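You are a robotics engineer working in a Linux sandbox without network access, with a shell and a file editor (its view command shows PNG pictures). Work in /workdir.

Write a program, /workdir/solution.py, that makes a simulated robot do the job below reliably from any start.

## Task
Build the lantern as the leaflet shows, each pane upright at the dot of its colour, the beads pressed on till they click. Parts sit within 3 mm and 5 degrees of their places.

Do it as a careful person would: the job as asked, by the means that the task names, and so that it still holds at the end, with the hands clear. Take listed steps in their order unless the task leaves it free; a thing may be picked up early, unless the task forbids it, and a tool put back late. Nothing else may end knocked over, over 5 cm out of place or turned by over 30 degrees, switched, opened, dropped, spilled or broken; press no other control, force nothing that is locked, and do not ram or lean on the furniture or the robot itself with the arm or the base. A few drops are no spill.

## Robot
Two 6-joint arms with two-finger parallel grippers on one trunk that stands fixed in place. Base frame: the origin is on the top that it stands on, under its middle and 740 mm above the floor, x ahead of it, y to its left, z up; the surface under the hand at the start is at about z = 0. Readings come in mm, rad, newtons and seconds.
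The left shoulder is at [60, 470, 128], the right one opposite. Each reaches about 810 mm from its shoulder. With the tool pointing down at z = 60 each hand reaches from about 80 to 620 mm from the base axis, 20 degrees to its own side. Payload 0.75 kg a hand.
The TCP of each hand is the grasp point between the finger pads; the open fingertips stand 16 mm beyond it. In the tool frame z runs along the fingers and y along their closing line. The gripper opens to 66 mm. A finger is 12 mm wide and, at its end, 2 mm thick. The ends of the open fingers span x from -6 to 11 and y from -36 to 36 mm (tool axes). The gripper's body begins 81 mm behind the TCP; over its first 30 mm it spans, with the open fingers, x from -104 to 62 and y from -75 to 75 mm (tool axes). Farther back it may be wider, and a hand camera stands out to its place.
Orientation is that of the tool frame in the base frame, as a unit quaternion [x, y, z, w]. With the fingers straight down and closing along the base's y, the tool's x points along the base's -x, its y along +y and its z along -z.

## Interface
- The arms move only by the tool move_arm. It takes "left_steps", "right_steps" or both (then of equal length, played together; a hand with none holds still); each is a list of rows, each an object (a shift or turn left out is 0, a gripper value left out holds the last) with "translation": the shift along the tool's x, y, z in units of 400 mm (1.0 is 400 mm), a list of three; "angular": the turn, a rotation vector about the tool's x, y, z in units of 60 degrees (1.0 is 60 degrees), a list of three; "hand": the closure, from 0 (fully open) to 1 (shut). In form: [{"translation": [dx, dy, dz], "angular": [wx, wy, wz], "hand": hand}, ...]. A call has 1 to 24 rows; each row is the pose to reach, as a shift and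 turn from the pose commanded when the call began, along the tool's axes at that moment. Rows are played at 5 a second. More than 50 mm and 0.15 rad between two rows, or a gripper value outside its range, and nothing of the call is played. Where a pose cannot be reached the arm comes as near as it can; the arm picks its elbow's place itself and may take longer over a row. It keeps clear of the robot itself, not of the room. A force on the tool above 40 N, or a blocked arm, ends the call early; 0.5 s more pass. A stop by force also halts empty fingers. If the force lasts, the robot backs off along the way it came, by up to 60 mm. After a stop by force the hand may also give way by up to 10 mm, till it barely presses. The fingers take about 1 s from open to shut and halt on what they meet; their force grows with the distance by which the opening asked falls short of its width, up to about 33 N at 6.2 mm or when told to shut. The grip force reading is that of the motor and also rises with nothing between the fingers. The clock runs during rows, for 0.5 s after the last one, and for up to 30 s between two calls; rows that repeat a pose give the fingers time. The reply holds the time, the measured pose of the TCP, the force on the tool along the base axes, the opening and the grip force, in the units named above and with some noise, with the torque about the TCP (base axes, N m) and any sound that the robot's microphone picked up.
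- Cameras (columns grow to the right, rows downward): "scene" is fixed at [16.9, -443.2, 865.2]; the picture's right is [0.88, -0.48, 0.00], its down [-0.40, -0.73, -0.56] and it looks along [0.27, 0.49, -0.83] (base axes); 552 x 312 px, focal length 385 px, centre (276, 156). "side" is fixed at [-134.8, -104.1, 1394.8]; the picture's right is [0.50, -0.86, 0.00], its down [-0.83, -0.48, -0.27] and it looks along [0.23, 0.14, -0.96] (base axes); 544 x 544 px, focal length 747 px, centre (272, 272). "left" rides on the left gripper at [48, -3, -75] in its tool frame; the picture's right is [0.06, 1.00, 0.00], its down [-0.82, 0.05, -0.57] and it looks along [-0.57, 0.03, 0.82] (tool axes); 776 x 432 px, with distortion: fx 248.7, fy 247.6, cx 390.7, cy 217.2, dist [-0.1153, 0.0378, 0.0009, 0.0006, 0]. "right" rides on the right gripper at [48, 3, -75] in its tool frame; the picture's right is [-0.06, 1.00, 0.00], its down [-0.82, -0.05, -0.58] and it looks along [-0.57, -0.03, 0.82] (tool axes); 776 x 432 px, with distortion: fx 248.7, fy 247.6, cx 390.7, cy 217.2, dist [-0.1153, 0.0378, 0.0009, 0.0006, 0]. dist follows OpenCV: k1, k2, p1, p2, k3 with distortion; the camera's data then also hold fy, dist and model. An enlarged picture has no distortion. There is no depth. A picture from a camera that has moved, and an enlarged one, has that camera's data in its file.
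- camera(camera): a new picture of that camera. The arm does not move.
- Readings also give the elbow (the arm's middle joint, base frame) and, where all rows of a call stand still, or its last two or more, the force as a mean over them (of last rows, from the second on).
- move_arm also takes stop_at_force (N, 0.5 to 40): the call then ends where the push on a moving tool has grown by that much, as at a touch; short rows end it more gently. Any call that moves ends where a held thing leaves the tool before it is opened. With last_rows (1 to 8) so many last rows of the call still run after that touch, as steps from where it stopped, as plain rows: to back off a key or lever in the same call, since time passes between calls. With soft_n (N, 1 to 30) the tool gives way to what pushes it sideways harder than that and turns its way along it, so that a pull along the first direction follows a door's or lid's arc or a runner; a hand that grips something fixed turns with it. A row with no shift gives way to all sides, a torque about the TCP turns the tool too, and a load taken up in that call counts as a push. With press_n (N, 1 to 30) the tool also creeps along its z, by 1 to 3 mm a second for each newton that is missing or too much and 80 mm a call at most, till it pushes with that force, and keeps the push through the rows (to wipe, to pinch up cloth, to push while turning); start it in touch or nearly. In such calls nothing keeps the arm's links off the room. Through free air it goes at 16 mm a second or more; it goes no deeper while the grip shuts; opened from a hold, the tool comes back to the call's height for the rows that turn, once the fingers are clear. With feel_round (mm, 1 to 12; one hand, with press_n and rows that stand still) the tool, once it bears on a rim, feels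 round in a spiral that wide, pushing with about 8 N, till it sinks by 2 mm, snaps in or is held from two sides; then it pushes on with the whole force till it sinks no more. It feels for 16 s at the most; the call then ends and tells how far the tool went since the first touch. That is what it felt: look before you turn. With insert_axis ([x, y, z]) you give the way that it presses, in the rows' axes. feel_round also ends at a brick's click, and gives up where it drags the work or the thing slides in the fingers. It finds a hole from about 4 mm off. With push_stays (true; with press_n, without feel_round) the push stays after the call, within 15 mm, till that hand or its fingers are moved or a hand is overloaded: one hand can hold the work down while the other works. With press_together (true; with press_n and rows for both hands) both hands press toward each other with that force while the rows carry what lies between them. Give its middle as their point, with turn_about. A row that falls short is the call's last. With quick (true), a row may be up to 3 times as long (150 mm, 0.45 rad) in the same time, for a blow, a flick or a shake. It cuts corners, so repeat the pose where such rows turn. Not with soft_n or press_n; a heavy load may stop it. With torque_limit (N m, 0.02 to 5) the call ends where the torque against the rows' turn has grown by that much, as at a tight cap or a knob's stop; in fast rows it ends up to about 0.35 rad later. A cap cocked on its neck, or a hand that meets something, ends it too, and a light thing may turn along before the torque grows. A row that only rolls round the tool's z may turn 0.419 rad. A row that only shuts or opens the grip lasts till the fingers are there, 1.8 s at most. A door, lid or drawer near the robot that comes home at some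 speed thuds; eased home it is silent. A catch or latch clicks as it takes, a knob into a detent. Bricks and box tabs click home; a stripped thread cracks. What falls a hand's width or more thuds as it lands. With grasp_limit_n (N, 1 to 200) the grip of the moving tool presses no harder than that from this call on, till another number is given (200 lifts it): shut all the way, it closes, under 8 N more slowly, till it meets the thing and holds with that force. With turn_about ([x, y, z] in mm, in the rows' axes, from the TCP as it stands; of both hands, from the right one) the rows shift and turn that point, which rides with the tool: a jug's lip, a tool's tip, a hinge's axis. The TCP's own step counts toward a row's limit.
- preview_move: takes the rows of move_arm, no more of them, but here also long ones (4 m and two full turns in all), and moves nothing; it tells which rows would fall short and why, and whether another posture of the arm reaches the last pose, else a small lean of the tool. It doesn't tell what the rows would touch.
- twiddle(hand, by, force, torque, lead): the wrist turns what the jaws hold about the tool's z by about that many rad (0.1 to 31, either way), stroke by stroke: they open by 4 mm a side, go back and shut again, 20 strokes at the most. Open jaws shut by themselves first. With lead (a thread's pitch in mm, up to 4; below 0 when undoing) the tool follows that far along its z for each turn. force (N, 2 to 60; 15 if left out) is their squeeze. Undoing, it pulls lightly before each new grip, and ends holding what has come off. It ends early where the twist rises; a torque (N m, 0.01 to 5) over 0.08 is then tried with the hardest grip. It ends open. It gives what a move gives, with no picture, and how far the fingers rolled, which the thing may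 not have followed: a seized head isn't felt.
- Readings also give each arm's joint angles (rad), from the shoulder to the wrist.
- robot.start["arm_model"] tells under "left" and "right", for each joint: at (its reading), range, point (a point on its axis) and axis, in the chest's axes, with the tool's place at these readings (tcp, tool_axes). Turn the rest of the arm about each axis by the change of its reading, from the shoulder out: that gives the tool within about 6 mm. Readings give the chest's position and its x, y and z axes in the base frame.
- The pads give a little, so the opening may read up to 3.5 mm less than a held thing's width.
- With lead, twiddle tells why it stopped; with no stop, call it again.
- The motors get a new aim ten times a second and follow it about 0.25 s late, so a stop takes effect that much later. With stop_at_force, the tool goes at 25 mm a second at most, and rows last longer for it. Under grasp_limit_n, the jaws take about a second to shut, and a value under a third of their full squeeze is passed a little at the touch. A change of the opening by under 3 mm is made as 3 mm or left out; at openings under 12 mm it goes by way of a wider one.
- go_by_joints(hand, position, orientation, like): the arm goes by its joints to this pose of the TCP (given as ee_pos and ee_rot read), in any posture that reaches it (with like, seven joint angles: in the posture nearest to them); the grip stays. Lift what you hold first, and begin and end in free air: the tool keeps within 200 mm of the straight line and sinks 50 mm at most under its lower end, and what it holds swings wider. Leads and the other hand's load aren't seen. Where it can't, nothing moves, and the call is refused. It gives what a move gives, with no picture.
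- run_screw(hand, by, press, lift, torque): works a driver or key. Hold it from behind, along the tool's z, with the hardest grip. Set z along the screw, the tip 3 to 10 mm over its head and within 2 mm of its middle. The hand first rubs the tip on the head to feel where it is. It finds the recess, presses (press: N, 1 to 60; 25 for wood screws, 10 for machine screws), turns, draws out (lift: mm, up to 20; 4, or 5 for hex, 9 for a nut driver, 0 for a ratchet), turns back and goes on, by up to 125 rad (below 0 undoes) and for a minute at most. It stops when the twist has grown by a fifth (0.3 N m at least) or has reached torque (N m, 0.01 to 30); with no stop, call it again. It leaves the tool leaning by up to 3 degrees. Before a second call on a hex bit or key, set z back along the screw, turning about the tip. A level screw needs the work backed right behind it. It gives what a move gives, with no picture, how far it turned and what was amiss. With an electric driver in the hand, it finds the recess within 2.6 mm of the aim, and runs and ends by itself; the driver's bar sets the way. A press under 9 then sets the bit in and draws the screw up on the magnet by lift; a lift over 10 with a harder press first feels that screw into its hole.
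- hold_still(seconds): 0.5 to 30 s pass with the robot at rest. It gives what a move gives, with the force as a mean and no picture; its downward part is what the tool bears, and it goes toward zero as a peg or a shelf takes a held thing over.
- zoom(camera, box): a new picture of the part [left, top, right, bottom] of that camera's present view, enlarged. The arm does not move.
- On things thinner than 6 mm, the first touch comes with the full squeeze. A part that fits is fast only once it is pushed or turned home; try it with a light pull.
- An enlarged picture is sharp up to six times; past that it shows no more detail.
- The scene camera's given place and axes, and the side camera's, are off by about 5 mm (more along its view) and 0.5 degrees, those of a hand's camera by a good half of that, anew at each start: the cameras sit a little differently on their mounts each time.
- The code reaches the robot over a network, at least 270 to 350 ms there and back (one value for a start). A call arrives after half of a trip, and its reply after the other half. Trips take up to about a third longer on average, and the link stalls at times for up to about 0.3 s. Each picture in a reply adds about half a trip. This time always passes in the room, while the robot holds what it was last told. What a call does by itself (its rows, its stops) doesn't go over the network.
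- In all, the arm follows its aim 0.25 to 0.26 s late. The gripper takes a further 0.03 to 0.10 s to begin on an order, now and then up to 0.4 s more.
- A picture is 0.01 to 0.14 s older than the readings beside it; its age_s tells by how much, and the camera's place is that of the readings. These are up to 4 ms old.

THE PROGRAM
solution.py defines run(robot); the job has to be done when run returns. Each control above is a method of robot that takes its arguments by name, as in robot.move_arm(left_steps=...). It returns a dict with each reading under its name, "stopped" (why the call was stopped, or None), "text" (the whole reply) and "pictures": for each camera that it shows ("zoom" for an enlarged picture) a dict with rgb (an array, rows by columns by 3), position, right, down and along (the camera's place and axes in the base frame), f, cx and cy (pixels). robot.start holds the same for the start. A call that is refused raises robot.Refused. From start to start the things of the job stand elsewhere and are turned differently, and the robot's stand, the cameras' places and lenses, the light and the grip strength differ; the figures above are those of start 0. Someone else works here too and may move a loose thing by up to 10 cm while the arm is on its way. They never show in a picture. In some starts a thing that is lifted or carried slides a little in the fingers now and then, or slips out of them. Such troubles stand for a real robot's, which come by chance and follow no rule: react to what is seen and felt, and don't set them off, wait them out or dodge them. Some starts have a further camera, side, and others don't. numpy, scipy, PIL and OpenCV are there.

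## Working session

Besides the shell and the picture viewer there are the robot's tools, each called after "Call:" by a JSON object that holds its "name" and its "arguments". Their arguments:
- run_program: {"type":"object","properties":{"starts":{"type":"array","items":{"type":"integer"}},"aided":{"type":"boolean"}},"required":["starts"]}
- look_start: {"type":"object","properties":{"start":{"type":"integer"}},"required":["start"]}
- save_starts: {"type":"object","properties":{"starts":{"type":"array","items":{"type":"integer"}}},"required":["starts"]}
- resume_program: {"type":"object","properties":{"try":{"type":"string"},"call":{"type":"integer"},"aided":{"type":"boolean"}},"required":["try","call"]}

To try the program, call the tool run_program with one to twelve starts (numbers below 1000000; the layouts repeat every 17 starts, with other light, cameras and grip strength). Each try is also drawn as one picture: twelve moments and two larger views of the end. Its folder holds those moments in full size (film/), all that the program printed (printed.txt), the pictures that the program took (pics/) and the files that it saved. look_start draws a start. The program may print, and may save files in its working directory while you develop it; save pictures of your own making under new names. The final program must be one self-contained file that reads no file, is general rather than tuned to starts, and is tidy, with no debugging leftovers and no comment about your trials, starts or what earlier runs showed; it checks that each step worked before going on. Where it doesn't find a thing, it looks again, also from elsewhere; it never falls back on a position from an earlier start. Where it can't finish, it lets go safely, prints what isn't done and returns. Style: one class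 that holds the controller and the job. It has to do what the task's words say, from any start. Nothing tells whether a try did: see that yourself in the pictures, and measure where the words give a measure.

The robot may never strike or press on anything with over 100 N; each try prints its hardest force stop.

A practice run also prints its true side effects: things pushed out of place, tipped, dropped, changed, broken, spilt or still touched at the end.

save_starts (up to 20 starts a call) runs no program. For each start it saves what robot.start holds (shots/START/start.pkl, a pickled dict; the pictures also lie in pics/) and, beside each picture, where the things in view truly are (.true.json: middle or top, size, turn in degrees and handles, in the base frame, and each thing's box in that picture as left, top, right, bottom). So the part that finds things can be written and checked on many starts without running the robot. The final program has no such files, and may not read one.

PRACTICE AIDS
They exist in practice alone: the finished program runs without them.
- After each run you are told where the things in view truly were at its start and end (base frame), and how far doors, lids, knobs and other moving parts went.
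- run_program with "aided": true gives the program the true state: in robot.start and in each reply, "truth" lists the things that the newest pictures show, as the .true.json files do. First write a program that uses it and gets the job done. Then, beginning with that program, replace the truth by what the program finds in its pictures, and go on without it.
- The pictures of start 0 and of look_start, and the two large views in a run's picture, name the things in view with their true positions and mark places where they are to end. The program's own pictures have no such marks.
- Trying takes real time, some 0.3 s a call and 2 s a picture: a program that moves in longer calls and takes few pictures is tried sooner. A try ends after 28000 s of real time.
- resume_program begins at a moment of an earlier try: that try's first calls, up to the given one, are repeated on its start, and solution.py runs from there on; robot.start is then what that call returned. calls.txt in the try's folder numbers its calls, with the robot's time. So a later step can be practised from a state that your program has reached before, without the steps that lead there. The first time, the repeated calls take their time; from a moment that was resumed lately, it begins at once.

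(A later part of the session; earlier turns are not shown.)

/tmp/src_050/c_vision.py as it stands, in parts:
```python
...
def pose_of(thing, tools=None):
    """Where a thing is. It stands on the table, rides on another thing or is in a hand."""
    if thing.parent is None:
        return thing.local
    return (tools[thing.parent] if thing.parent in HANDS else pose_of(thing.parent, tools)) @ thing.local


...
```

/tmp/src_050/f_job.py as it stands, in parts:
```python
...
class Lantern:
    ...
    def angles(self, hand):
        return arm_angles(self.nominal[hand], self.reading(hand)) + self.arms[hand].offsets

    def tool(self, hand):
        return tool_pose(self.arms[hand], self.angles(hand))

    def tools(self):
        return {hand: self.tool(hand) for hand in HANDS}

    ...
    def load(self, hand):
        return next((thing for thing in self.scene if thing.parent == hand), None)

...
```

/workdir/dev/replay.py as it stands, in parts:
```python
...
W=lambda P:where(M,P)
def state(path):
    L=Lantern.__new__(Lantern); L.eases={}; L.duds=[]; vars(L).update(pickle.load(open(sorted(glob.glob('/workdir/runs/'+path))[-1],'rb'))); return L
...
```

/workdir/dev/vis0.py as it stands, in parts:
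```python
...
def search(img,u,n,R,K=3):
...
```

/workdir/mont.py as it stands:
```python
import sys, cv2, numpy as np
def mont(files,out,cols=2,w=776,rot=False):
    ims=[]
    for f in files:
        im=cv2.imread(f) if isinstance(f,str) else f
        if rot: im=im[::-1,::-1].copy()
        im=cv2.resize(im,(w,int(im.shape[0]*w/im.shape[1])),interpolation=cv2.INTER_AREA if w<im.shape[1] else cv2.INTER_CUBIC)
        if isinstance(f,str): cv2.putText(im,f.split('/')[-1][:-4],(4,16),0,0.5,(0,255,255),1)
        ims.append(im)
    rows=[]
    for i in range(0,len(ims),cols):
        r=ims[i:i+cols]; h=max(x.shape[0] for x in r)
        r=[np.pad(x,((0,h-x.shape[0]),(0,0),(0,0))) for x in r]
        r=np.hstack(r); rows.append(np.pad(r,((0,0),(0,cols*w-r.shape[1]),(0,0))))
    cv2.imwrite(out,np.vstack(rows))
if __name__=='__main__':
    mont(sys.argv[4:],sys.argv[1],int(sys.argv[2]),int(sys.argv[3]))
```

View /workdir/m1.png

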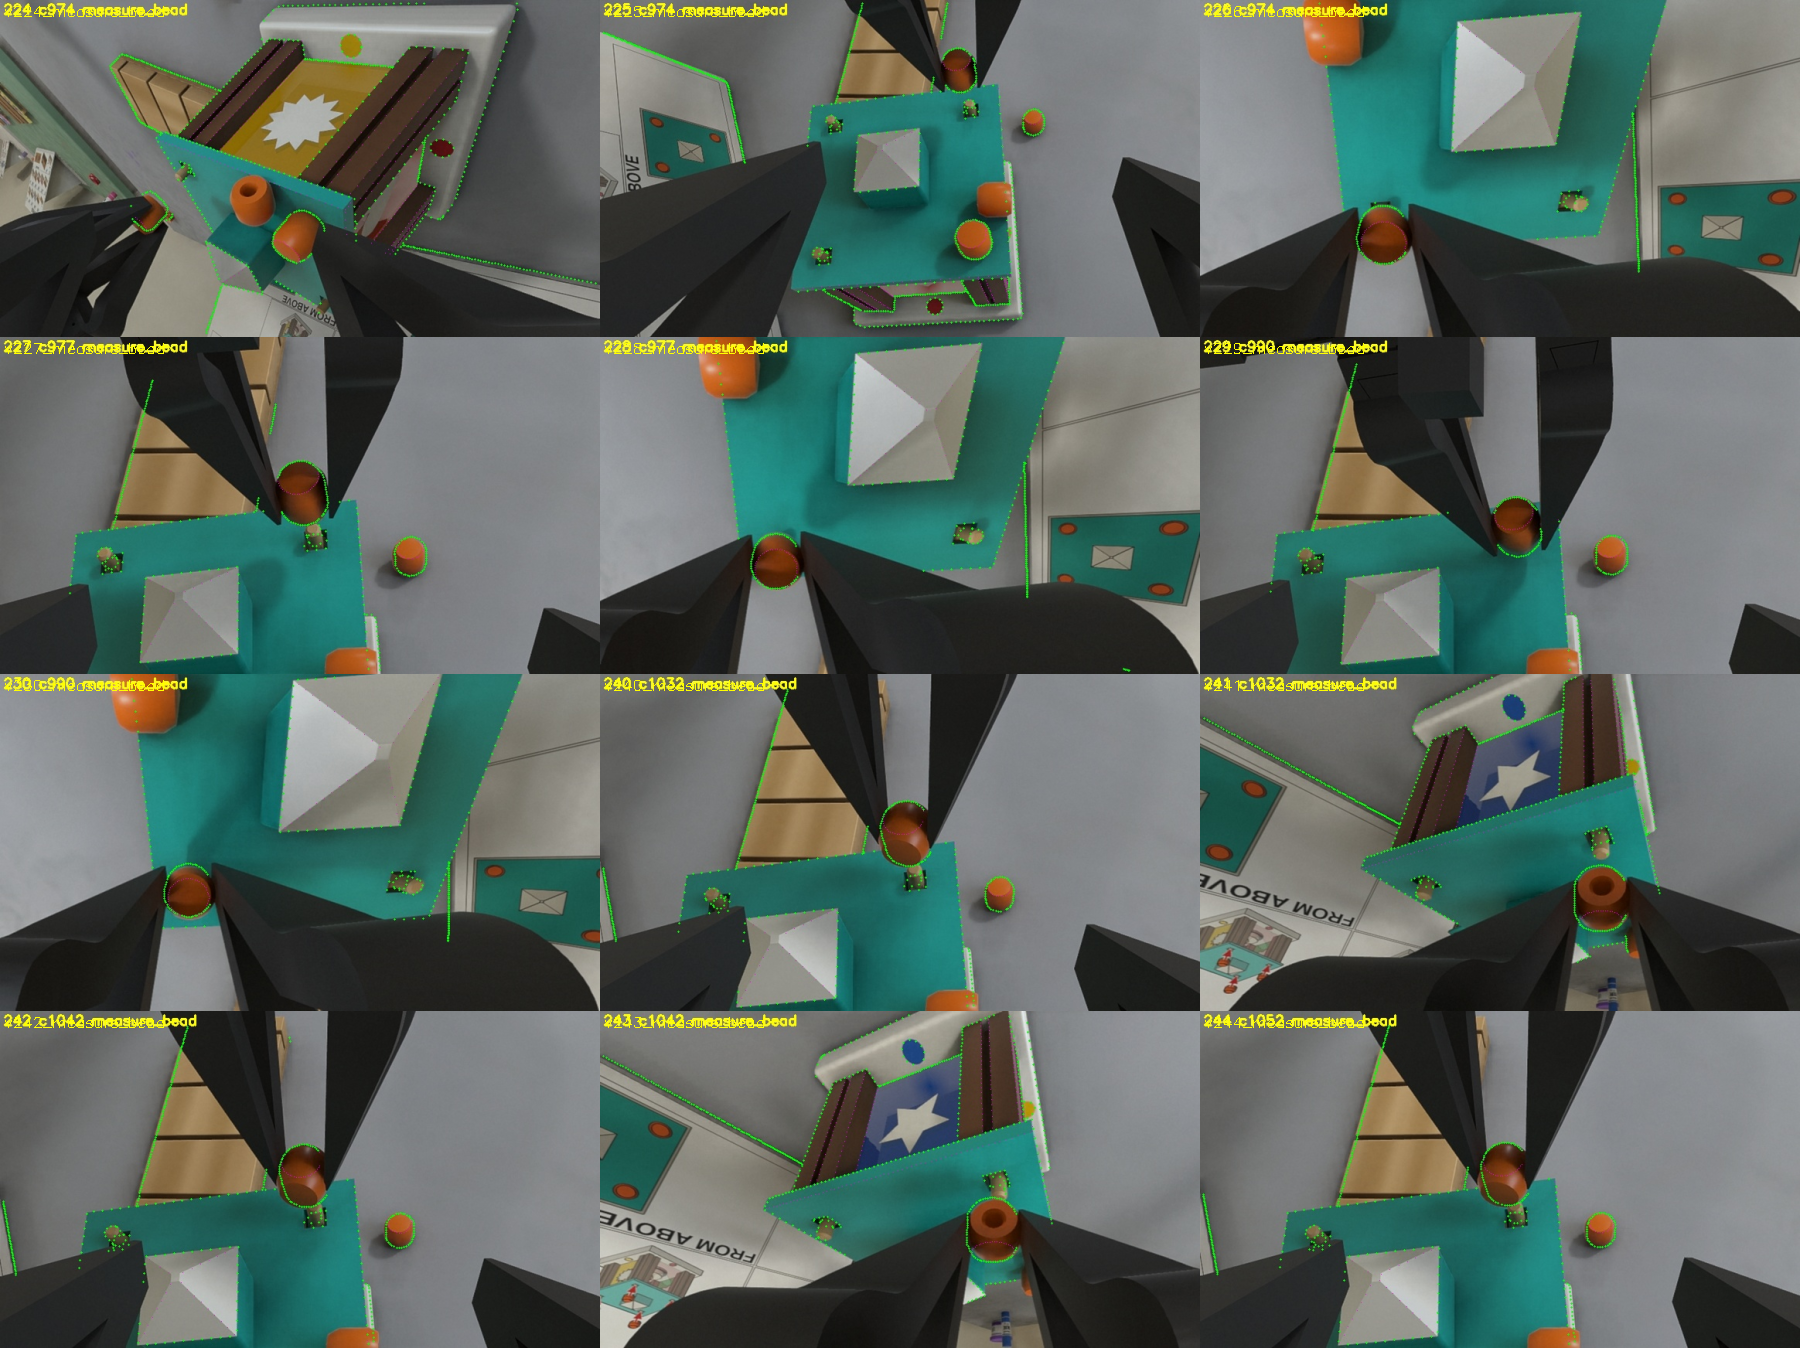

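```bash
cd /workdir; cat > dev/stat_bead2.py <<'E'
import re,glob,sys,numpy as np
rows=[]
for f in sorted(glob.glob('/workdir/runs/0[345]*_start*/log.txt')):
    run=f.split('/')[-2]
    if run[:3]<'038': continue
    L=open(f).read().split('\n'); on=False; cur=None
    for l in L:
        if ' choose ' in l:
            on='choose bead' in l
            if on: cur=dict(run=run,call=l.split()[0][1:],touch=0,path=[],snap=None,ent=None,S=[],tilt=l.split()[-1],after=[]); rows.append(cur)
        if not on: continue
        m=re.search(r'(sink [-\d.]+ (\d+)|eased) \(([-\d.]+) ([-\d.]+) ([-\d.]+)\|',l)
        if m:
            p=tuple(float(x) for x in m.groups()[2:]); (cur['after'] if cur['ent'] else cur['path']).append(p+(m.group(2),))
            if m.group(1)=='eased' and not cur['ent']: cur['touch']+=1
        if 'snap' in l and 'NOTE' in l and cur['snap'] is None: cur['snap']='press' if cur.get('ins') else 'hand'
        m=re.search(r'measure True.* S(\d+)',l)
        if m and not cur['ent']: cur['S'].append(int(m.group(1)))
        if 'enter True' in l and not cur['ent']: cur['ent']=cur['path'][-1] if cur['path'] else (9,9,9)
        if 'insert True' in l: cur['ins']=1
        if re.search(r'check (True|False)',l): cur['ok']='True' in l; on=False
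ok=[r for r in rows if r['ent']]
print(len(rows),len(ok),sum(r.get('ok',False) for r in ok))
import collections
print('touch',sorted(collections.Counter(r['touch'] for r in ok).items())); print('snap',collections.Counter(r['snap'] for r in ok))
h=np.array([np.hypot(*r['ent'][:2]) for r in ok]); print('hyp',np.percentile(h,[50,75,90,95,99]).round(1)); print('z',np.percentile([r['ent'][2] for r in ok],[1,5,25,50,75,95,99]).round(1))
for r in ok:
    far=max([np.hypot(*p[:2]) for p in r['after']+[r['ent']]])
    if not r.get('ok') or r['snap']!='hand' or far>2.2 or r['touch']>2: print(r['run'],r['call'],'tilt',r['tilt'],'touch',r['touch'],'S',r['S'][-4:],'ent',r['ent'][:3],'far %.1f'%far,'end',r['after'][-2:-1],r['snap'],r.get('ok'))
E
python3 dev/stat_bead2.py
```

```text
207 172 169
touch [(0, 125), (1, 34), (2, 6), (3, 3), (4, 2), (5, 1), (7, 1)]
snap Counter({'hand': 132, 'press': 37, None: 3})
hyp [1.2 1.6 1.9 2.1 2.4]
z [-1.3 -0.1  0.9  1.5  2.1  2.8  3. ]
038_start53 715 tilt 10 touch 0 S [52, 41, 33] ent (1.7, 0.2, 2.0) far 2.0 end [(0.2, -1.4, -0.9, '20')] press True
038_start56 778 tilt 20 touch 0 S [57, 63, 38] ent (0.2, -0.1, 1.6) far 1.2 end [(-0.9, 0.8, -2.1, '15')] press True
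038_start63 657 tilt 10 touch 0 S [64, 62, 65, 55] ent (0.1, -0.9, 2.1) far 2.0 end [(0.5, -0.7, -1.2, '20')] press True
038_start66 641 tilt 10 touch 0 S [47, 43, 34] ent (1.5, 0.3, 2.4) far 3.0 end [(2.8, -0.4, -1.6, '25')] press True
038_start67 583 tilt 10 touch 0 S [48, 44, 40] ent (-1.1, -2.0, 2.6) far 2.3 end [(-0.7, -1.1, -0.7, '15')] hand True
038_start67 620 tilt 10 touch 0 S [69, 78, 56] ent (-0.6, -0.9, 2.6) far 2.4 end [(-1.5, -1.2, 0.8, '15')] press True
038_start67 679 tilt 10 touch 0 S [75, 50, 46] ent (-0.3, -1.0, 2.1) far 2.9 end [(0.2, -1.4, 0.5, '15')] press True
039_start52 633 tilt 10 touch 0 S [68, 52, 49] ent (-1.1, -1.4, 2.0) far 1.8 end [(0.4, -0.3, -1.6, '15')] press True
039_start52 721 tilt 20 touch 0 S [62, 81, 73, 60] ent (-0.2, 1.5, 3.6) far 2.4 end [(-0.8, 2.1, 0.0, '15')] hand True
039_start54 840 tilt 10 touch 0 S [34, 42, 37, 40] ent (-1.6, -0.6, 2.1) far 3.2 end [(0.4, 0.1, -2.1, '15')] press True
039_start56 852 tilt 10 touch 0 S [44, 43, 46] ent (-0.8, -1.2, 0.8) far 1.5 end [(0.3, 0.2, -1.6, '15')] press True
039_start60 636 tilt 10 touch 0 S [35, 61, 52] ent (-0.9, 1.7, 2.1) far 2.5 end [(-0.1, 2.1, 2.0, '10')] hand True
039_start60 711 tilt 10 touch 0 S [55, 46, 50] ent (-2.2, -0.4, 0.7) far 2.2 end [(-1.8, 0.3, 0.4, '0')] hand True
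039_start68 584 tilt 10 touch 0 S [51, 57, 55] ent (-0.8, 0.6, 2.1) far 2.2 end [(-0.9, 1.2, -0.5, '25')] None False
039_start72 588 tilt 10 touch 0 S [62, 52, 56] ent (0.2, -0.2, 1.7) far 2.3 end [(-2.0, -0.9, -4.6, '25')] press True
039_start72 693 tilt 40 touch 0 S [76, 67, 53] ent (0.1, -1.1, 2.5) far 2.6 end [(0.3, -1.2, -1.5, '10')] hand True
039_start72 790 tilt 10 touch 0 S [71, 78, 60, 59] ent (1.4, -1.5, 2.0) far 2.3 end [(-1.5, -1.7, -4.7, '10')] press True
039_start74 1037 tilt 10 touch 0 S [54, 48, 52, 45] ent (-0.8, -1.1, 1.7) far 3.3 end [(-0.1, -3.3, 0.6, '0')] hand True
039_start74 1324 tilt 10 touch 0 S [56, 60, 48] ent (-0.1, 2.0, 1.9) far 3.6 end [(3.5, 0.4, -0.5, '15')] press True
039_start74 1383 tilt 10 touch 0 S [50, 60, 61] ent (0.7, 2.4, 2.0) far 2.9 end [(-0.2, 2.6, 1.1, '10')] hand True
039_start78 1209 tilt 10 touch 0 S [67, 64, 44, 30] ent (-1.0, -0.9, 0.1) far 2.5 end [(-0.6, 1.4, -2.9, '15')] hand True
039_start78 1258 tilt 10 touch 0 S [58, 50, 46] ent (-0.5, -0.0, 0.5) far 0.9 end [(-0.7, -0.2, -1.0, '15')] press True
039_start78 1373 tilt 10 touch 0 S [39, 45, 36] ent (0.6, 0.3, 2.5) far 1.5 end [(0.2, -0.2, 0.2, '15')] press True
039_start84 593 tilt 10 touch 0 S [53, 56, 46] ent (-0.7, -0.3, 1.4) far 3.2 end [(0.4, -1.7, 0.7, '20')] press True
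039_start84 648 tilt 10 touch 0 S [71, 66, 51] ent (-0.2, -1.4, 1.4) far 2.7 end [(0.5, -1.5, 0.5, '15')] press True
040_start74 1037 tilt 10 touch 0 S [46, 50, 50] ent (-0.2, -1.0, 1.5) far 2.8 end [(-0.9, -2.6, 0.9, '5')] hand True
040_start74 1080 tilt 10 touch 0 S [31, 51, 48] ent (1.3, -1.2, 1.9) far 2.6 end [(1.8, -1.6, -1.3, '0')] hand True
040_start74 1118 tilt 10 touch 0 S [57, 51, 63, 54] ent (-1.0, 1.0, 2.1) far 2.5 end [(0.3, -0.3, 0.5, '10')] press True
042_start54 939 tilt 10 touch 0 S [34, 35, 31, 30] ent (1.4, -0.8, 0.1) far 2.8 end [(1.3, -2.5, -0.5, '10')] hand True
042_start54 1022 tilt 10 touch 0 S [50, 44, 37, 47] ent (-1.2, 0.8, 2.4) far 3.0 end [(-2.5, 0.7, -1.2, '20')] press True
042_start76 535 tilt 10 touch 0 S [62, 61, 34] ent (1.4, -2.8, 2.7) far 3.1 end [(0.8, -0.9, -0.0, '15')] hand True
042_start76 622 tilt 10 touch 0 S [53, 58, 55] ent (-1.0, 0.5, -0.1) far 2.2 end [(-1.0, -0.5, -1.0, '10')] press True
042_start86 980 tilt 10 touch 0 S [62, 53, 48] ent (-0.4, 0.0, 1.2) far 1.3 end [(-0.9, 0.0, -0.7, '15')] press True
042_start87 579 tilt 10 touch 0 S [58, 50, 51] ent (0.1, 0.3, 2.2) far 2.6 end [(0.4, -2.3, -1.0, '5')] press True
042_start87 641 tilt 10 touch 0 S [47, 40, 57] ent (-0.0, -1.9, 1.3) far 2.1 end [(0.6, 0.0, 0.2, '15')] press True
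042_start87 704 tilt 10 touch 0 S [36, 41, 34, 46] ent (-1.2, 1.3, 1.8) far 2.7 end [(0.0, 0.5, -0.8, '10')] press True
042_start87 802 tilt 20 touch 0 S [68, 80, 49] ent (-1.1, -1.1, 1.6) far 2.8 end [(0.4, -1.7, 0.7, '10')] hand True
042_start89 722 tilt 10 touch 0 S [76, 67, 58] ent (-0.2, 0.5, 0.8) far 1.7 end [(-0.8, -0.7, -3.5, '15')] press True
042_start89 819 tilt 40 touch 0 S [67, 49, 78] ent (0.3, -1.8, 1.6) far 3.6 end [(2.5, -1.1, -0.9, '10')] press True
042_start92 667 tilt 10 touch 0 S [55, 58, 50] ent (0.6, 0.2, 0.8) far 1.6 end [(-0.5, 1.3, -2.5, '15')] press True
042_start95 575 tilt 10 touch 0 S [66, 61, 70, 50] ent (1.8, -0.1, 1.4) far 2.4 end [(2.4, 0.2, 1.3, '0')] hand True
042_start96 731 tilt 10 touch 0 S [65, 47, 50] ent (-1.2, 0.0, 0.5) far 1.4 end [(0.2, -0.6, 0.3, '10')] press True
050_start100 637 tilt 10 touch 1 S [40, 43, 54] ent (0.4, -0.5, -0.0) far 3.6 end [(0.8, -0.6, -0.9, '5')] press True
050_start100 729 tilt 10 touch 5 S [28, 29, 25, 27] ent (-0.6, 1.8, 2.3) far 3.4 end [(0.9, -1.4, -2.6, '30')] press True
050_start100 842 tilt 10 touch 4 S [37, 38, 36, 53] ent (-1.7, -1.3, 0.9) far 2.6 end [(-2.4, -0.7, -2.6, '20')] hand True
050_start101 823 tilt 10 touch 1 S [69, 69, 45] ent (0.2, -0.1, 1.9) far 1.5 end [(0.1, -0.4, -1.1, '25')] press True
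050_start102 1272 tilt 10 touch 1 S [69, 48, 48] ent (-0.3, 0.8, 0.4) far 1.7 end [(0.3, 1.2, 1.4, '25')] press True
050_start103 708 tilt 10 touch 4 S [58, 57, 40, 39] ent (0.3, -0.1, 2.3) far 1.8 end [(-1.2, -1.3, -6.7, '15')] None False
050_start103 958 tilt 10 touch 1 S [62, 57, 37] ent (-2.3, -0.7, 2.1) far 2.8 end [(-1.0, -1.0, -7.6, '25')] None False
050_start104 705 tilt 20 touch 1 S [74, 68, 68] ent (0.1, -0.3, 2.3) far 1.8 end [(-0.2, 1.0, -2.1, '25')] press True
050_start105 733 tilt 10 touch 1 S [42, 46, 56] ent (0.5, 1.2, 0.3) far 3.7 end [(2.1, -0.6, 0.3, '20')] press True
050_start105 783 tilt 10 touch 2 S [54, 56, 63, 57] ent (0.7, 0.3, 0.9) far 2.6 end [(1.0, -1.9, -0.7, '25')] press True
050_start105 860 tilt 10 touch 3 S [77, 47, 53, 46] ent (-0.6, 1.0, 0.7) far 1.2 end [(-0.7, 0.9, -2.8, '20')] hand True
050_start106 759 tilt 10 touch 1 S [84, 75, 61] ent (-0.9, -0.8, 1.0) far 2.1 end [(-0.0, -0.3, -1.3, '25')] press True
050_start107 612 tilt 10 touch 3 S [53, 48, 46, 63] ent (1.2, 0.5, -0.1) far 2.2 end [(2.0, 0.8, -5.5, '20')] hand True
050_start108 570 tilt 10 touch 1 S [60, 53, 55] ent (1.1, 0.6, 1.0) far 2.5 end [(-0.4, -1.6, 1.0, '35')] press True
050_start108 628 tilt 10 touch 7 S [68, 64, 68, 50] ent (-0.5, 0.7, 0.3) far 2.6 end [(-1.5, 2.1, -0.6, '10')] hand True
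050_start108 777 tilt 10 touch 1 S [65, 45, 47] ent (-1.8, -0.8, 0.8) far 2.2 end [(-1.9, -1.2, -0.5, '15')] hand True
050_start98 767 tilt 30 touch 3 S [74, 74, 72, 71] ent (0.9, -0.9, 1.8) far 2.0 end [(1.8, -0.9, 0.5, '20')] hand True
050_start98 922 tilt 20 touch 1 S [57, 55, 45] ent (1.2, 1.7, -0.2) far 2.2 end [(-1.1, -0.3, -2.4, '30')] press True
050_start99 636 tilt 20 touch 1 S [55, 42, 32] ent (0.5, 1.9, 0.8) far 2.2 end [(0.7, 2.0, -0.5, '10')] hand True
```

```bash
cd /workdir; python3 - <<'E'
import cv2,numpy as np,glob
k=776/600
ims=[]
for n,(x,y) in (('v224',(152,212)),('v225',(958-600,68)),('v226',(1385-1200,235)),('v227',(302,492-337)),('v228',(776-600,561-337)),('v229',(1517-1200,527-337)),('v230',(190,890-674))):
    im=cv2.imread(glob.glob(f'/workdir/runs/050_start103/{n}_*')[0]); x,y=int(x*k),int(y*k)
    im=np.clip(255*(im/255.)**0.7,0,255).astype(np.uint8)
    ims.append(cv2.resize(im[max(y-60,0):max(y-60,0)+120,x-60:x+60],None,fx=3.6,fy=3.6,interpolation=cv2.INTER_CUBIC))
ims.append(0*ims[0])
cv2.imwrite('/workdir/m1.png',np.vstack([np.hstack(ims[:4]),np.hstack(ims[4:])]))
E
dev/lg 050_start103 . 200 | awk '/^95[0-9] /{f=1} f' | grep -v CHECK | head -22 | sed -E 's/ (ro|pa|po|li|ba)[0-9]+\/[0-9]+//g; s/ \[[-0-9., ]*\]$//' | cut -c1-150
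```

```text
958 follow_base (369.2 -42.7 0|0 0 76.9)
958 find leaflet 0.30@515,-75
958 find block 0.78@359,-258
958 find_panes 
958 find bead 0.38@161,-249 0.45@265,-124 0.00@642,-638 0.00@628,-658
958 take_stock True
958 choose bead right at (161.1 -249.1 0|0 0 0) tilt 10
961 locate bead True gain 0.90 be81/65 (160.7 -250.4 -1.0|0 0 0)
965 close_on gap 17.1 force 33.4 (-1.1 0 21.0|44.0 164.7 3.7)
974 measure True part (-2.1 1.1 0.9|0 0 0) base (-0.9 -0.4 0|0 0 0) wr [0.4 0.1 0.5] S62 be75/108 be62/143
977 measure True part (-0.7 -0.1 1.1|0 0.1 0) base (-0.2 -0.3 0|0 0 0) wr [0.2 -0.1 -0.2] S57 0.25:44/1:57 be57/124
978 poise 0.6 (-0.1 0.3 11.6|0.1 0.3 -0.3) F 0 2 4
979 poise 0.9 (-0.3 0.8 10.8|0.3 0 0) F 0 2 4
980 poise 0.9 (-0.4 0.8 10.5|0.1 0.1 0) F 1 0 5
981 poise 1.4 (1.3 0.5 10.5|0.1 -0.2 0.3) F 1 2 4
982 poise 1.0 (-0.2 -1.0 9.9|0.1 0.1 0.1) F 0 3 4
983 sink 5.9 0 (-0.9 0.2 6.8|0.3 0.2 0) F 0 2 5
984 sink 2.8 0 (-1.0 -0.9 3.7|-0.3 0.3 0.1) F 1 2 7
985 sink 0 0 (-1.2 -0.7 3.6|-0.2 0.3 0.2) F 0 1 9
986 sink 2.1 5 (-1.5 -0.7 3.2|-0.1 0.4 0.1) F 0 2 9
987 sink 1.7 10 (-2.3 -0.7 2.1|0 0.3 0.2) F -4 -3 10
988 eased (-2.3 -0.7 2.1|0 0.3 0.1) F 5 8 8
```

View /workdir/m1.png

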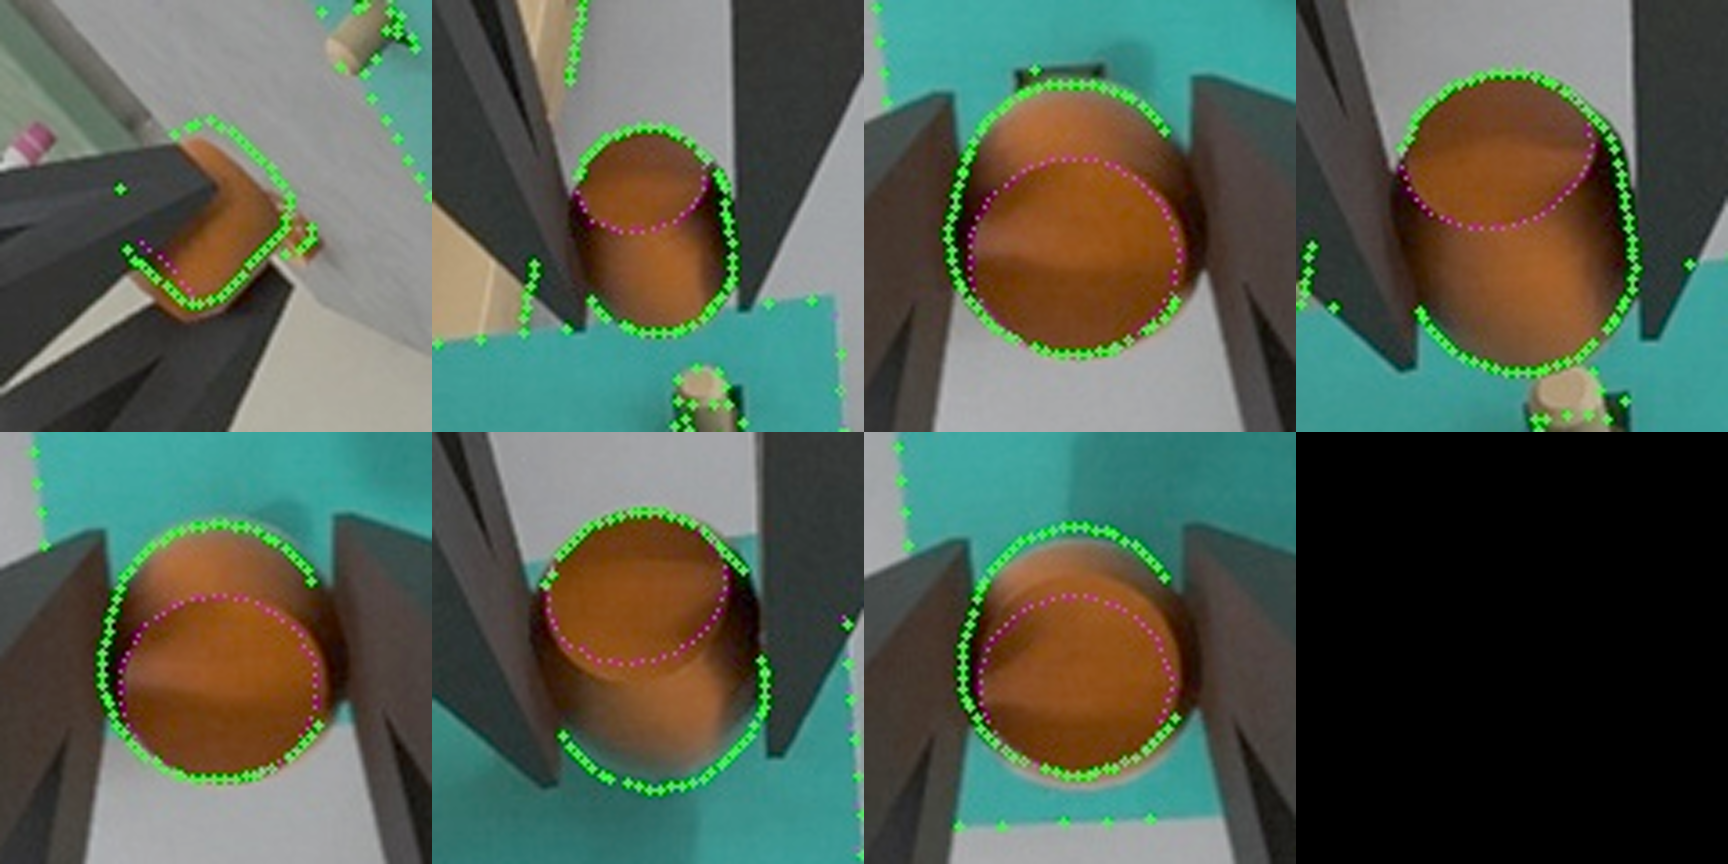

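```bash
cd /workdir; dev/lg 050_start98 . 420 | awk '/^72 /{f=1} f' | grep -v -E "CHECK|find|take_stock|follow" | head -14; sed -n 70,78p runs/050_start98/calls.txt; ls runs/050_start98 | head -12; ls runs/050_start98/film; cat > /tmp/t98.py <<'E'
import sys; sys.path[:0]=['/workdir/dev']
from replay import *
for ck in sorted(glob.glob('/workdir/runs/050_start98/ck_*trouble*'))[:3]:
    L=state(ck.split('runs/')[1]); print(ck[-22:])
    print(L.reply['text'][:900])
    for h in HANDS: print(h,W(L.tool(h)),L.angles(h),L.drives[h].goal)
    print([(t.kind,pose_of(t,L.tools())[:3,3].round()) for t in L.scene])
    break
E
python3 /tmp/t98.py
```

```text
72 calibrate True (466.0 -20.7 0|0 0 -1.3) {'green': 2, 'blue': 1, 'red': 3, 'yellow': 0} [0.2 0.26 0.33 0.24 0.22 0.1 0.2 0.38 0.28 0.48 0.16 0.34 0.44 0.15 0.27 0.38]
72 try_out 0.25 (376.1 565.5 12.0|-51.4 79.0 51.4)
72 try_out 0.15 (504.1 376.5 12.0|-38.8 83.8 38.8)
72 choose light left at (335.2 390.0 0|0 0 0) tilt 50
72 choose light left at (335.2 390.0 0|0 0 0) tilt 50
74 NOTE move_arm stopped in row 21 (left hand): the force on the tool passed its limit at 60 N (the readings are from after the stop); the commanded pose is now the measured one ['stopped in row 21 (left hand): the force on the tool passed its limit at 60 N (the readings are from after the stop); the commanded pose is now the measured one']
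74 RAISE in travel RuntimeError('the left arm was stopped on its way')
92 try_out 0.25 (378.3 565.2 12.0|-52.8 78.3 52.8)
92 try_out 0.12 (503.6 374.9 12.0|-47.3 80.7 47.3)
92 choose light left at (335.3 390.2 0|0 0 0) tilt 50
92 choose light left at (335.3 390.2 0|0 0 0) tilt 50
94 NOTE move_arm stopped in row 21 (left hand): the force on the tool passed its limit at 53 N (the readings are from after the stop); the commanded pose is now the measured one ['stopped in row 21 (left hand): the force on the tool passed its limit at 53 N (the readings are from after the stop); the commanded pose is now the measured one']
94 RAISE in travel RuntimeError('the left arm was stopped on its way')
112 try_out 0.27 (382.4 567.6 12.0|-51.5 78.9 51.5)
70 178.7 s zoom
71 184.7 s move_arm
72 186.2 s move_arm
73 201.0 s move_arm
74 206.1 s move_arm
75 207.3 s go_by_joints
76 212.1 s move_arm
77 212.4 s zoom
78 216.7 s move_arm
calls.txt
ck_0072_survey.pkl
ck_0074_trouble.pkl
ck_0092_recovered.pkl
ck_0094_trouble.pkl
ck_0112_recovered.pkl
ck_0114_trouble.pkl
ck_0132_recovered.pkl
ck_0141_took_light.pkl
ck_0151_lined.pkl
ck_0177_fit_light.pkl
ck_0187_took_post.pkl
00_0s.png
01_55s.png
02_110s.png
03_201s.png
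04_319s.png
05_496s.png
06_804s.png
07_1000s.png
08_1233s.png
09_1517s.png
10_1873s.png
11_2202s.png
98/ck_0074_trouble.pkl
time: 206.1
left_ee_pos: [359.7, 451.0, 98.4]
left_ee_rot: [-0.6, 0.693, -0.327, -0.229]
left_wrist_force: [-5.6, -1.5, 3.5]
left_torque: [0.89, -0.06, 0.36]
left_finger_gap: 26.0
left_gripper_force: 0.1
left_joint angles: [-0.417, 0.065, 0.0, 2.189, 0.803, 1.314, 0.62]
left_elbow: [132.1, 502.1, 424.1]
right_ee_pos: [290.8, -469.3, 350.3]
right_ee_rot: [-0.001, 1.0, 0.0, 0.0]
right_wrist_force: [-3.3, -0.1, -4.0]
right_torque: [-0.04, -0.16, -0.01]
right_finger_gap: 66.1
right_gripper_force: 0.1
right_joint angles: [0.003, -0.34, 0.0, 1.503, 0.0, 1.983, 0.0]
right_elbow: [15.7, -470.1, 431.0]
left joints allow a turn about the tool's z of: [3.665, -2.443]
chest position: [-0.0, 0.0, 128.1]
chest axes: [[1.0, 0.0, 0.0001], [0.0, 1.0, 0.0001], [-0.0001, -0.0001, 1.0]]
stops so far: 1, the hardest at 60 N
stopped in row 21 (left hand): the force on the tool passed its limit at 60 N (the re
left (352.7 450.0 98.3|95.1 -107.9 48.2) [ 0.42  1.3  -2.   -0.77  1.33 -0.67] [ 0.42  1.3  -2.   -0.77  1.33 -0.67]
right (294.5 -469.1 350.9|1.5 179.1 -2.0) [ 0.01  1.72 -1.31 -0.02  1.96  0.03] [ 0.01  1.72 -1.31 -0.02  1.96  0.02]
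[('base', array([466., -21.,   0.])), ('leaflet', array([581.,  22.,   0.])), ('block', array([ 341., -161.,    0.])), ('pane', array([ 343., -237.,    6.])), ('pane', array([ 340., -136.,    6.])), ('pane', array([ 341., -187.,    6.])), ('pane', array([338., -87.,   6.])), ('roof', array([416., 238.,   0.])), ('post', array([376., 566.,  12.])), ('post', array([508., 388.,   0.])), ('post', array([211., 214.,   0.])), ('post', array([310.,  44.,   0.])), ('light', array([335., 390.,   0.])), ('bead', array([211., -19.,   0.])), ('bead', array([127., -61.,   0.])), ('bead', array([118., -12.,   0.])), ('bead', array([323., 126.,   0.]))]
```

```bash
cd /workdir; ls shots/13 shots/13/pics | head -20; python3 - <<'E'
import json,glob
f=glob.glob('/workdir/shots/13/pics/*scene*.true.json')[0]
d=json.load(open(f))
for t in (d if isinstance(d,list) else d.get('things',d)): print(str(t)[:170])
E
python3 mont.py m1.png 2 800 runs/050_start98/film/03_* runs/050_start98/film/04_*; echo ok
```

```text
shots/13:
pics
start.pkl

shots/13/pics:
000_left.json
000_left.png
000_left.true.json
000_right.json
000_right.png
000_right.true.json
000_scene.json
000_scene.png
000_scene.true.json
000_side.json
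000_side.png
000_side.true.json
{'name': 'lantern base', 'centre': [467.0, -24.0, 62.0], 'size': [124.0, 124.0, 124.0], 'yaw': -2.0, 'tilt': 0, 'foot_top_z': [0.0, 124.0], 'box': [304, 117, 382, 205]}
{'name': 'battery tea light', 'centre': [339.0, 387.0, 18.0], 'size': [38.0, 38.0, 36.0], 'yaw': -174.0, 'tilt': 0, 'foot_top_z': [0.0, 36.0], 'box': [188, 99, 204, 114]}
{'name': 'grooved post', 'centre': [214.0, 211.0, 45.0], 'size': [24.0, 24.0, 90.0], 'yaw': -10.0, 'tilt': 0, 'foot_top_z': [0.0, 90.0], 'box': [177, 134, 196, 173]}
{'name': 'grooved post', 'centre': [312.0, 41.0, 45.0], 'size': [24.0, 24.0, 90.0], 'yaw': -136.0, 'tilt': 0, 'foot_top_z': [0.0, 90.0], 'box': [263, 158, 276, 197]}
{'name': 'grooved post', 'centre': [389.0, 570.0, 45.0], 'size': [24.0, 24.0, 90.0], 'yaw': -46.0, 'tilt': 0, 'foot_top_z': [0.0, 90.0], 'box': [169, 44, 184, 76]}
{'name': 'grooved post', 'centre': [511.0, 383.0, 45.0], 'size': [24.0, 24.0, 90.0], 'yaw': -6.0, 'tilt': 0, 'foot_top_z': [0.0, 90.0], 'box': [243, 57, 256, 91]}
{'name': 'lantern pane', 'centre': [340.0, -138.0, 51.0], 'size': [69.0, 3.0, 89.0], 'yaw': 2.0, 'tilt': 2, 'foot_top_z': [6.0, 95.0], 'box': [326, 199, 356, 244]}
{'name': 'lantern pane', 'centre': [343.0, -241.0, 51.0], 'size': [69.0, 3.0, 89.0], 'yaw': 2.0, 'tilt': 2, 'foot_top_z': [6.0, 95.0], 'box': [366, 235, 402, 282]}
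{'name': 'lantern pane', 'centre': [339.0, -91.0, 51.0], 'size': [69.0, 3.0, 89.0], 'yaw': 2.0, 'tilt': 2, 'foot_top_z': [6.0, 95.0], 'box': [308, 185, 338, 227]}
{'name': 'lantern pane', 'centre': [341.0, -191.0, 51.0], 'size': [69.0, 3.0, 89.0], 'yaw': 2.0, 'tilt': 2, 'foot_top_z': [6.0, 95.0], 'box': [345, 217, 379, 263]}
{'name': 'lantern roof', 'centre': [419.0, 234.0, 21.0], 'size': [118.0, 118.0, 42.0], 'yaw': -91.0, 'tilt': 0, 'foot_top_z': [0.0, 42.0], 'box': [223, 106, 288, 149]}
{'name': 'cap bead', 'centre': [128.0, -62.0, 9.0], 'size': [18.0, 18.0, 18.0], 'yaw': -28.0, 'tilt': 0, 'foot_top_z': [0.0, 18.0], 'box': [220, 264, 230, 276]}
{'name': 'cap bead', 'centre': [120.0, -13.0, 9.0], 'size': [18.0, 18.0, 18.0], 'yaw': -11.0, 'tilt': 0, 'foot_top_z': [0.0, 18.0], 'box': [202, 248, 212, 260]}
{'name': 'cap bead', 'centre': [326.0, 124.0, 9.0], 'size': [18.0, 18.0, 18.0], 'yaw': -81.0, 'tilt': 0, 'foot_top_z': [0.0, 18.0], 'box': [248, 161, 256, 170]}
{'name': 'cap bead', 'centre': [212.0, -20.0, 9.0], 'size': [18.0, 18.0, 18.0], 'yaw': -34.0, 'tilt': 0, 'foot_top_z': [0.0, 18.0], 'box': [245, 226, 254, 237]}
{'name': 'slotted block', 'centre': [341.0, -164.0, 11.0], 'size': [184.0, 80.0, 22.0], 'yaw': -88.0, 'tilt': 0, 'foot_top_z': [0.0, 22.0], 'box': [300, 208, 389, 294]}
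ok
```

```bash
cd /workdir; python3 - <<'E'
import json,glob
for s in range(17):
    f=glob.glob(f'/workdir/shots/{s}/pics/*scene*.true.json')
    if not f: continue
    d=json.load(open(f[0])); d=d if isinstance(d,list) else d.get('things',d)
    print(s,[(t['name'],t['centre'],t['tilt']) for t in d if t['tilt']>5],end='; ')
E
echo; for r in runs/042_* runs/050_*; do echo -n "$(basename $r): "; dev/lg $(basename $r) "find_fallen|try_out|find post" 130 | head -5 | sed -E 's/\|[^)]*\)//g; s/^[0-9]+ //' | tr '\n' ';' | cut -c1-260; echo; done; sed -n 275,311p src/c_vision.py; grep -n "def fallen_post_shape" -A10 src/b_shapes.py
```

```text
0 []; 1 []; 2 []; 3 []; 4 []; 5 []; 6 []; 7 []; 8 []; 9 []; 10 []; 11 []; 12 []; 13 []; 14 []; 15 []; 16 []; 
042_start54: try_out 0.15 (284.7 114.4 12.0;find_fallen 0 ;find post 0.55@225,211 0.72@387,10 0.68@296,113 0.64@351,102;

042_start64: try_out 0.12 (508.7 379.4 12.0;find_fallen 0 ;find post 0.47@213,213 0.63@313,44 0.64@510,387 0.50@385,573;

042_start68: try_out 0.11 (255.0 273.0 12.0;find_fallen 0 ;find post 0.50@159,95 0.44@260,281 0.43@77,227 0.52@338,209;

042_start76: try_out 0.22 (419.4 140.7 12.0;find_fallen 0 ;find post 0.62@212,317 0.68@429,148 0.56@381,29 0.58@437,56;

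042_start86: try_out 0.18 (34.2 31.2 12.0;find_fallen 0 ;find post 0.51@223,112 0.52@156,-25 0.57@329,224 0.45@96,82;

042_start87: try_out 0.17 (234.1 16.5 12.0;find_fallen 0 ;find post 0.51@253,89 0.67@497,423 0.44@236,30 0.61@488,486;

042_start89: try_out 0.10 (170.5 -53.2 12.0;find_fallen 0 ;find post 0.15@176,-45 0.14@244,-100 0.21@318,-40 0.20@201,11;try_out 0.12 (175.0 -53.9 12.0;find_fallen 0 ;

042_start90: try_out 0.12 (327.2 51.2 12.0;find_fallen 0 ;find post 0.59@265,193 0.73@424,72 0.63@316,65 0.66@299,120;

042_start92: try_out 0.09 (312.5 155.8 12.0;find_fallen 0 ;find post 0.63@387,142 0.56@327,156 0.39@157,99 0.47@277,-166;

042_start94: try_out 0.12 (262.1 94.4 12.0;find_fallen 0 ;find post 0.54@261,104 0.44@87,-119 0.50@300,255 0.49@436,382;

042_start95: try_out 0.08 (67.3 -94.1 12.0;find_fallen 0 ;find post 0.73@94,-20 0.69@159,-72 0.59@-33,-161 0.43@-36,107;

042_start96: try_out 0.13 (493.4 100.2 12.0;find_fallen 0 ;find post 0.57@238,283 0.63@382,71 0.59@495,105 0.71@444,161;try_out 0.09 (439.9 148.6 12.0;find_fallen 0 ;

050_start100: try_out 0.11 (405.1 200.8 12.0;find_fallen 0 ;find post 0.61@413,210 0.44@218,338 0.41@108,135 0.56@374,411;

050_start101: try_out 0.09 (539.2 -37.9 12.0;find_fallen 0 ;find post 0.58@475,7 0.58@330,-94 0.59@154,1 0.67@365,312;

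050_start102: try_out 0.04 (322.3 206.2 12.0;find_fallen 0 ;find post 0.54@160,93 0.53@338,206 0.40@261,277 0.37@79,225;try_out 0.09 (332.2 196.6 12.0;find_fallen 0 ;

050_start103: try_out 0.14 (160.2 -34.7 12.0;find_fallen 0 ;find post 0.57@224,114 0.59@157,-24 0.57@329,226 0.39@97,85;

050_start104: try_out 0.17 (233.4 9.2 12.0;find_fallen 0 ;find post 0.44@238,28 0.56@254,88 0.60@499,422 0.60@491,486;

050_start105: try_out 0.17 (287.2 116.3 12.0;find_fallen 0 ;find post 0.57@227,210 0.61@353,102 0.67@299,112 0.55@389,10;

050_start106: try_out 0.20 (175.4 -58.3 12.0;find_fallen 0 ;find post 0.55@208,13 0.52@326,-38 0.57@249,-98 0.52@181,-44;

050_start107: try_out 0.13 (324.6 48.7 12.0;find_fallen 0 ;find post 0.63@266,193 0.59@425,71 0.54@300,120 0.56@316,65;

050_start108: try_out 0.09 (440.0 -34.3 12.0;find_fallen 0 ;find post 0.67@393,31 0.65@409,299 0.50@119,72 0.48@83,193;

050_start97: try_out 0.08 (248.3 62.2 12.0;find_fallen 0 ;find post 0.70@247,75 0.42@44,132 0.62@400,2 0.52@133,-109;

050_start98: try_out 0.25 (376.1 565.5 12.0;try_out 0.15 (504.1 376.5 12.0;find_fallen 1 0.25@(376.1 565.5 12.0;find post 0.74@508,388 0.56@211,214 0.53@310,44;try_out 0.25 (378.3 565.2 12.0;

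050_start99: try_out 0.06 (298.7 -142.9 12.0;find_fallen 0 ;find post 0.56@293,-80 0.58@117,63 0.36@227,263 0.43@53,139;

def evidence(views, colour, z, known):
    """A map of the plane at height z: how much the views agree on this colour there."""
    if (colour, z) not in known:
        total = weight = 0
        rows, columns = np.ogrid[:GRID_SIZE[1], :GRID_SIZE[0]]
        flags = cv2.INTER_LINEAR | cv2.WARP_INVERSE_MAP
        for view in views:
            rays = inv(view.pose)[:3] @ [[CELL, 0, GRID_FROM[0]], [0, CELL, GRID_FROM[1]], [0, 0, z], [0, 0, 1]]
            lens = np.array([[view.focal, 0, view.centre[0] - 0.5], [0, view.focal, view.centre[1] - 0.5], [0, 0, 1]])
            ahead = rays[2, 0] * columns + rays[2, 1] * rows + rays[2, 2] > 50
            found, free = (cv2.warpPerspective(image, lens @ rays, GRID_SIZE, flags=flags) / 255
                           for image in (colour_map(view, colour), 255 - colour_map(view, "robot")))
            total, weight = total + found * ahead, weight + np.maximum(found, free) * ahead
        known[colour, z] = (total / (weight + 0.2 + 0.08 * len(views))).astype(np.float32)
    return known[colour, z]


def likely_places(views, form, known, scene):
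    """Poses for a shape on the table, the likeliest first, that leave room for what is in the
    scene by the time that each is asked for."""
    turns = turn(Z, np.arange(0, 360 / form.symmetry, 15 if form.symmetry > 1 else 10) * DEG)
    scores = np.zeros((len(turns),) + GRID_SIZE[::-1], np.float32)
    for score, turned in zip(scores, turns):
        for weight, colour, points in form.signs:
            for x, y, z in apply(turned, points):
                found, moved = evidence(views, colour, round(z), known), np.c_[np.eye(2), (-x / CELL, -y / CELL)]
                score += weight / len(points) * cv2.warpAffine(found, moved, GRID_SIZE)
    best, radius = scores.max(axis=0), np.abs(form.boxes[0, :, :2]).min()
    while True:
        for thing in scene:
            if thing.parent is None:
                foot = cv2.convexHull(np.int32((apply(thing.local, thing.shape.cloud)[:, :2] - GRID_FROM) / CELL + 0.5))
                cv2.fillConvexPoly(best, foot, -9)
                cv2.polylines(best, [foot], True, -9, int(1.2 * radius / CELL) + 1)
        row, column = np.unravel_index(best.argmax(), best.shape)
        cv2.circle(best, (int(column), int(row)), int(max(20, 0.8 * np.abs(form.boxes[0, :, :2]).max()) / CELL), -9, -1)
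        yield shift(*GRID_FROM + CELL * np.array([column, row])) @ turns[scores[:, row, column].argmax()]
134:def fallen_post_shape():
135-    """What shows a post that lies on its side, along x."""
136-    signs = [(1.0, "brown", np.array([(x, y, 16) for x in (-36, -12, 12, 36) for y in (-4, 4)])),
137-             (-0.7, "brown", oblong(62, 30, 12, corner=25)), (0.3, "table", oblong(66, 36, 0, corner=25))]
138-    return SimpleNamespace(signs=signs, symmetry=2, boxes=np.array([box(45, 12, 0, 24)]))
139-
140-
141-@functools.cache
142-def roof_shape():
143-    holes = [mark(oblong(4.4, 4.4, 6, at)[::-1], filled=True) for at in np.array(CORNERS) * PITCH]
144-    lines = [("teal", np.vstack([loft([oblong(59, 59, 0), oblong(59, 59, 6)], (0, 1), True)] + holes)),
```

```bash
cd /workdir; grep -l "find_fallen [1-4]" runs/*/log.txt | while read f; do r=$(basename $(dirname $f)); echo "$r: $(dev/lg $r 'find_fallen [1-4]' 100 | head -3 | tr '\n' ';')"; done; dev/lg 042_start89 "find post|calibrate" 200 | head -5; dev/lg 050_start98 "find post|find_fallen" 200
```

```text
034_start34: 135 find_fallen 1 0.68@(257.4 114.8 12.0|-83.4 59.0 83.4);
035_start34: 135 find_fallen 1 0.69@(260.7 105.1 12.0|-89.4 53.6 89.4);290 find_fallen 1 0.71@(260.8 106.5 12.0|-89.4 53.6 89.4);305 find_fallen 1 0.68@(261.3 105.1 12.0|-89.6 53.5 89.6);
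036_start34: 135 find_fallen 1 0.68@(255.9 102.1 12.0|-87.3 55.5 87.3);291 find_fallen 1 0.67@(256.2 102.3 12.0|-87.5 55.4 87.5);306 find_fallen 1 0.44@(256.0 102.2 12.0|-87.7 55.2 87.7);
037_start34: 135 find_fallen 1 0.67@(256.2 101.8 12.0|-87.4 55.4 87.4);
050_start98: 72 find_fallen 1 0.25@(376.1 565.5 12.0|-51.4 79.0 51.4);92 find_fallen 1 0.25@(378.3 565.2 12.0|-52.8 78.3 52.8);112 find_fallen 1 0.27@(382.4 567.6 12.0|-51.5 78.9 51.5);
62 calibrate True (95.6 268.8 0|0 0 60.1) {'green': 2, 'blue': 1, 'red': 3, 'yellow': 0} [0.29 0.32 0.19 0.4 0.79 0.54 0.43 0.2 0.33 0.31 0.25 0.66 0.14 0.21 0.24 0.16]
62 find post 0.15@176,-45 0.14@244,-100 0.21@318,-40 0.20@201,11
123 find post 0.21@317,-42 0.16@239,-108 0.13@180,-37 0.24@199,10
139 find post 0.24@318,-43 0.16@243,-100 0.15@175,-37 0.19@199,8
208 find post 0.20@241,-99 0.24@180,-38 0.17@200,12
72 find_fallen 1 0.25@(376.1 565.5 12.0|-51.4 79.0 51.4)
72 find post 0.74@508,388 0.56@211,214 0.53@310,44
92 find_fallen 1 0.25@(378.3 565.2 12.0|-52.8 78.3 52.8)
92 find post 0.55@211,214 0.65@508,387 0.60@310,44
112 find_fallen 1 0.27@(382.4 567.6 12.0|-51.5 78.9 51.5)
112 find post 0.65@508,387 0.51@211,215 0.53@311,44
132 find_fallen 0 
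132 find post 0.65@509,387 0.57@310,44 0.55@211,213 0.48@390,576
```

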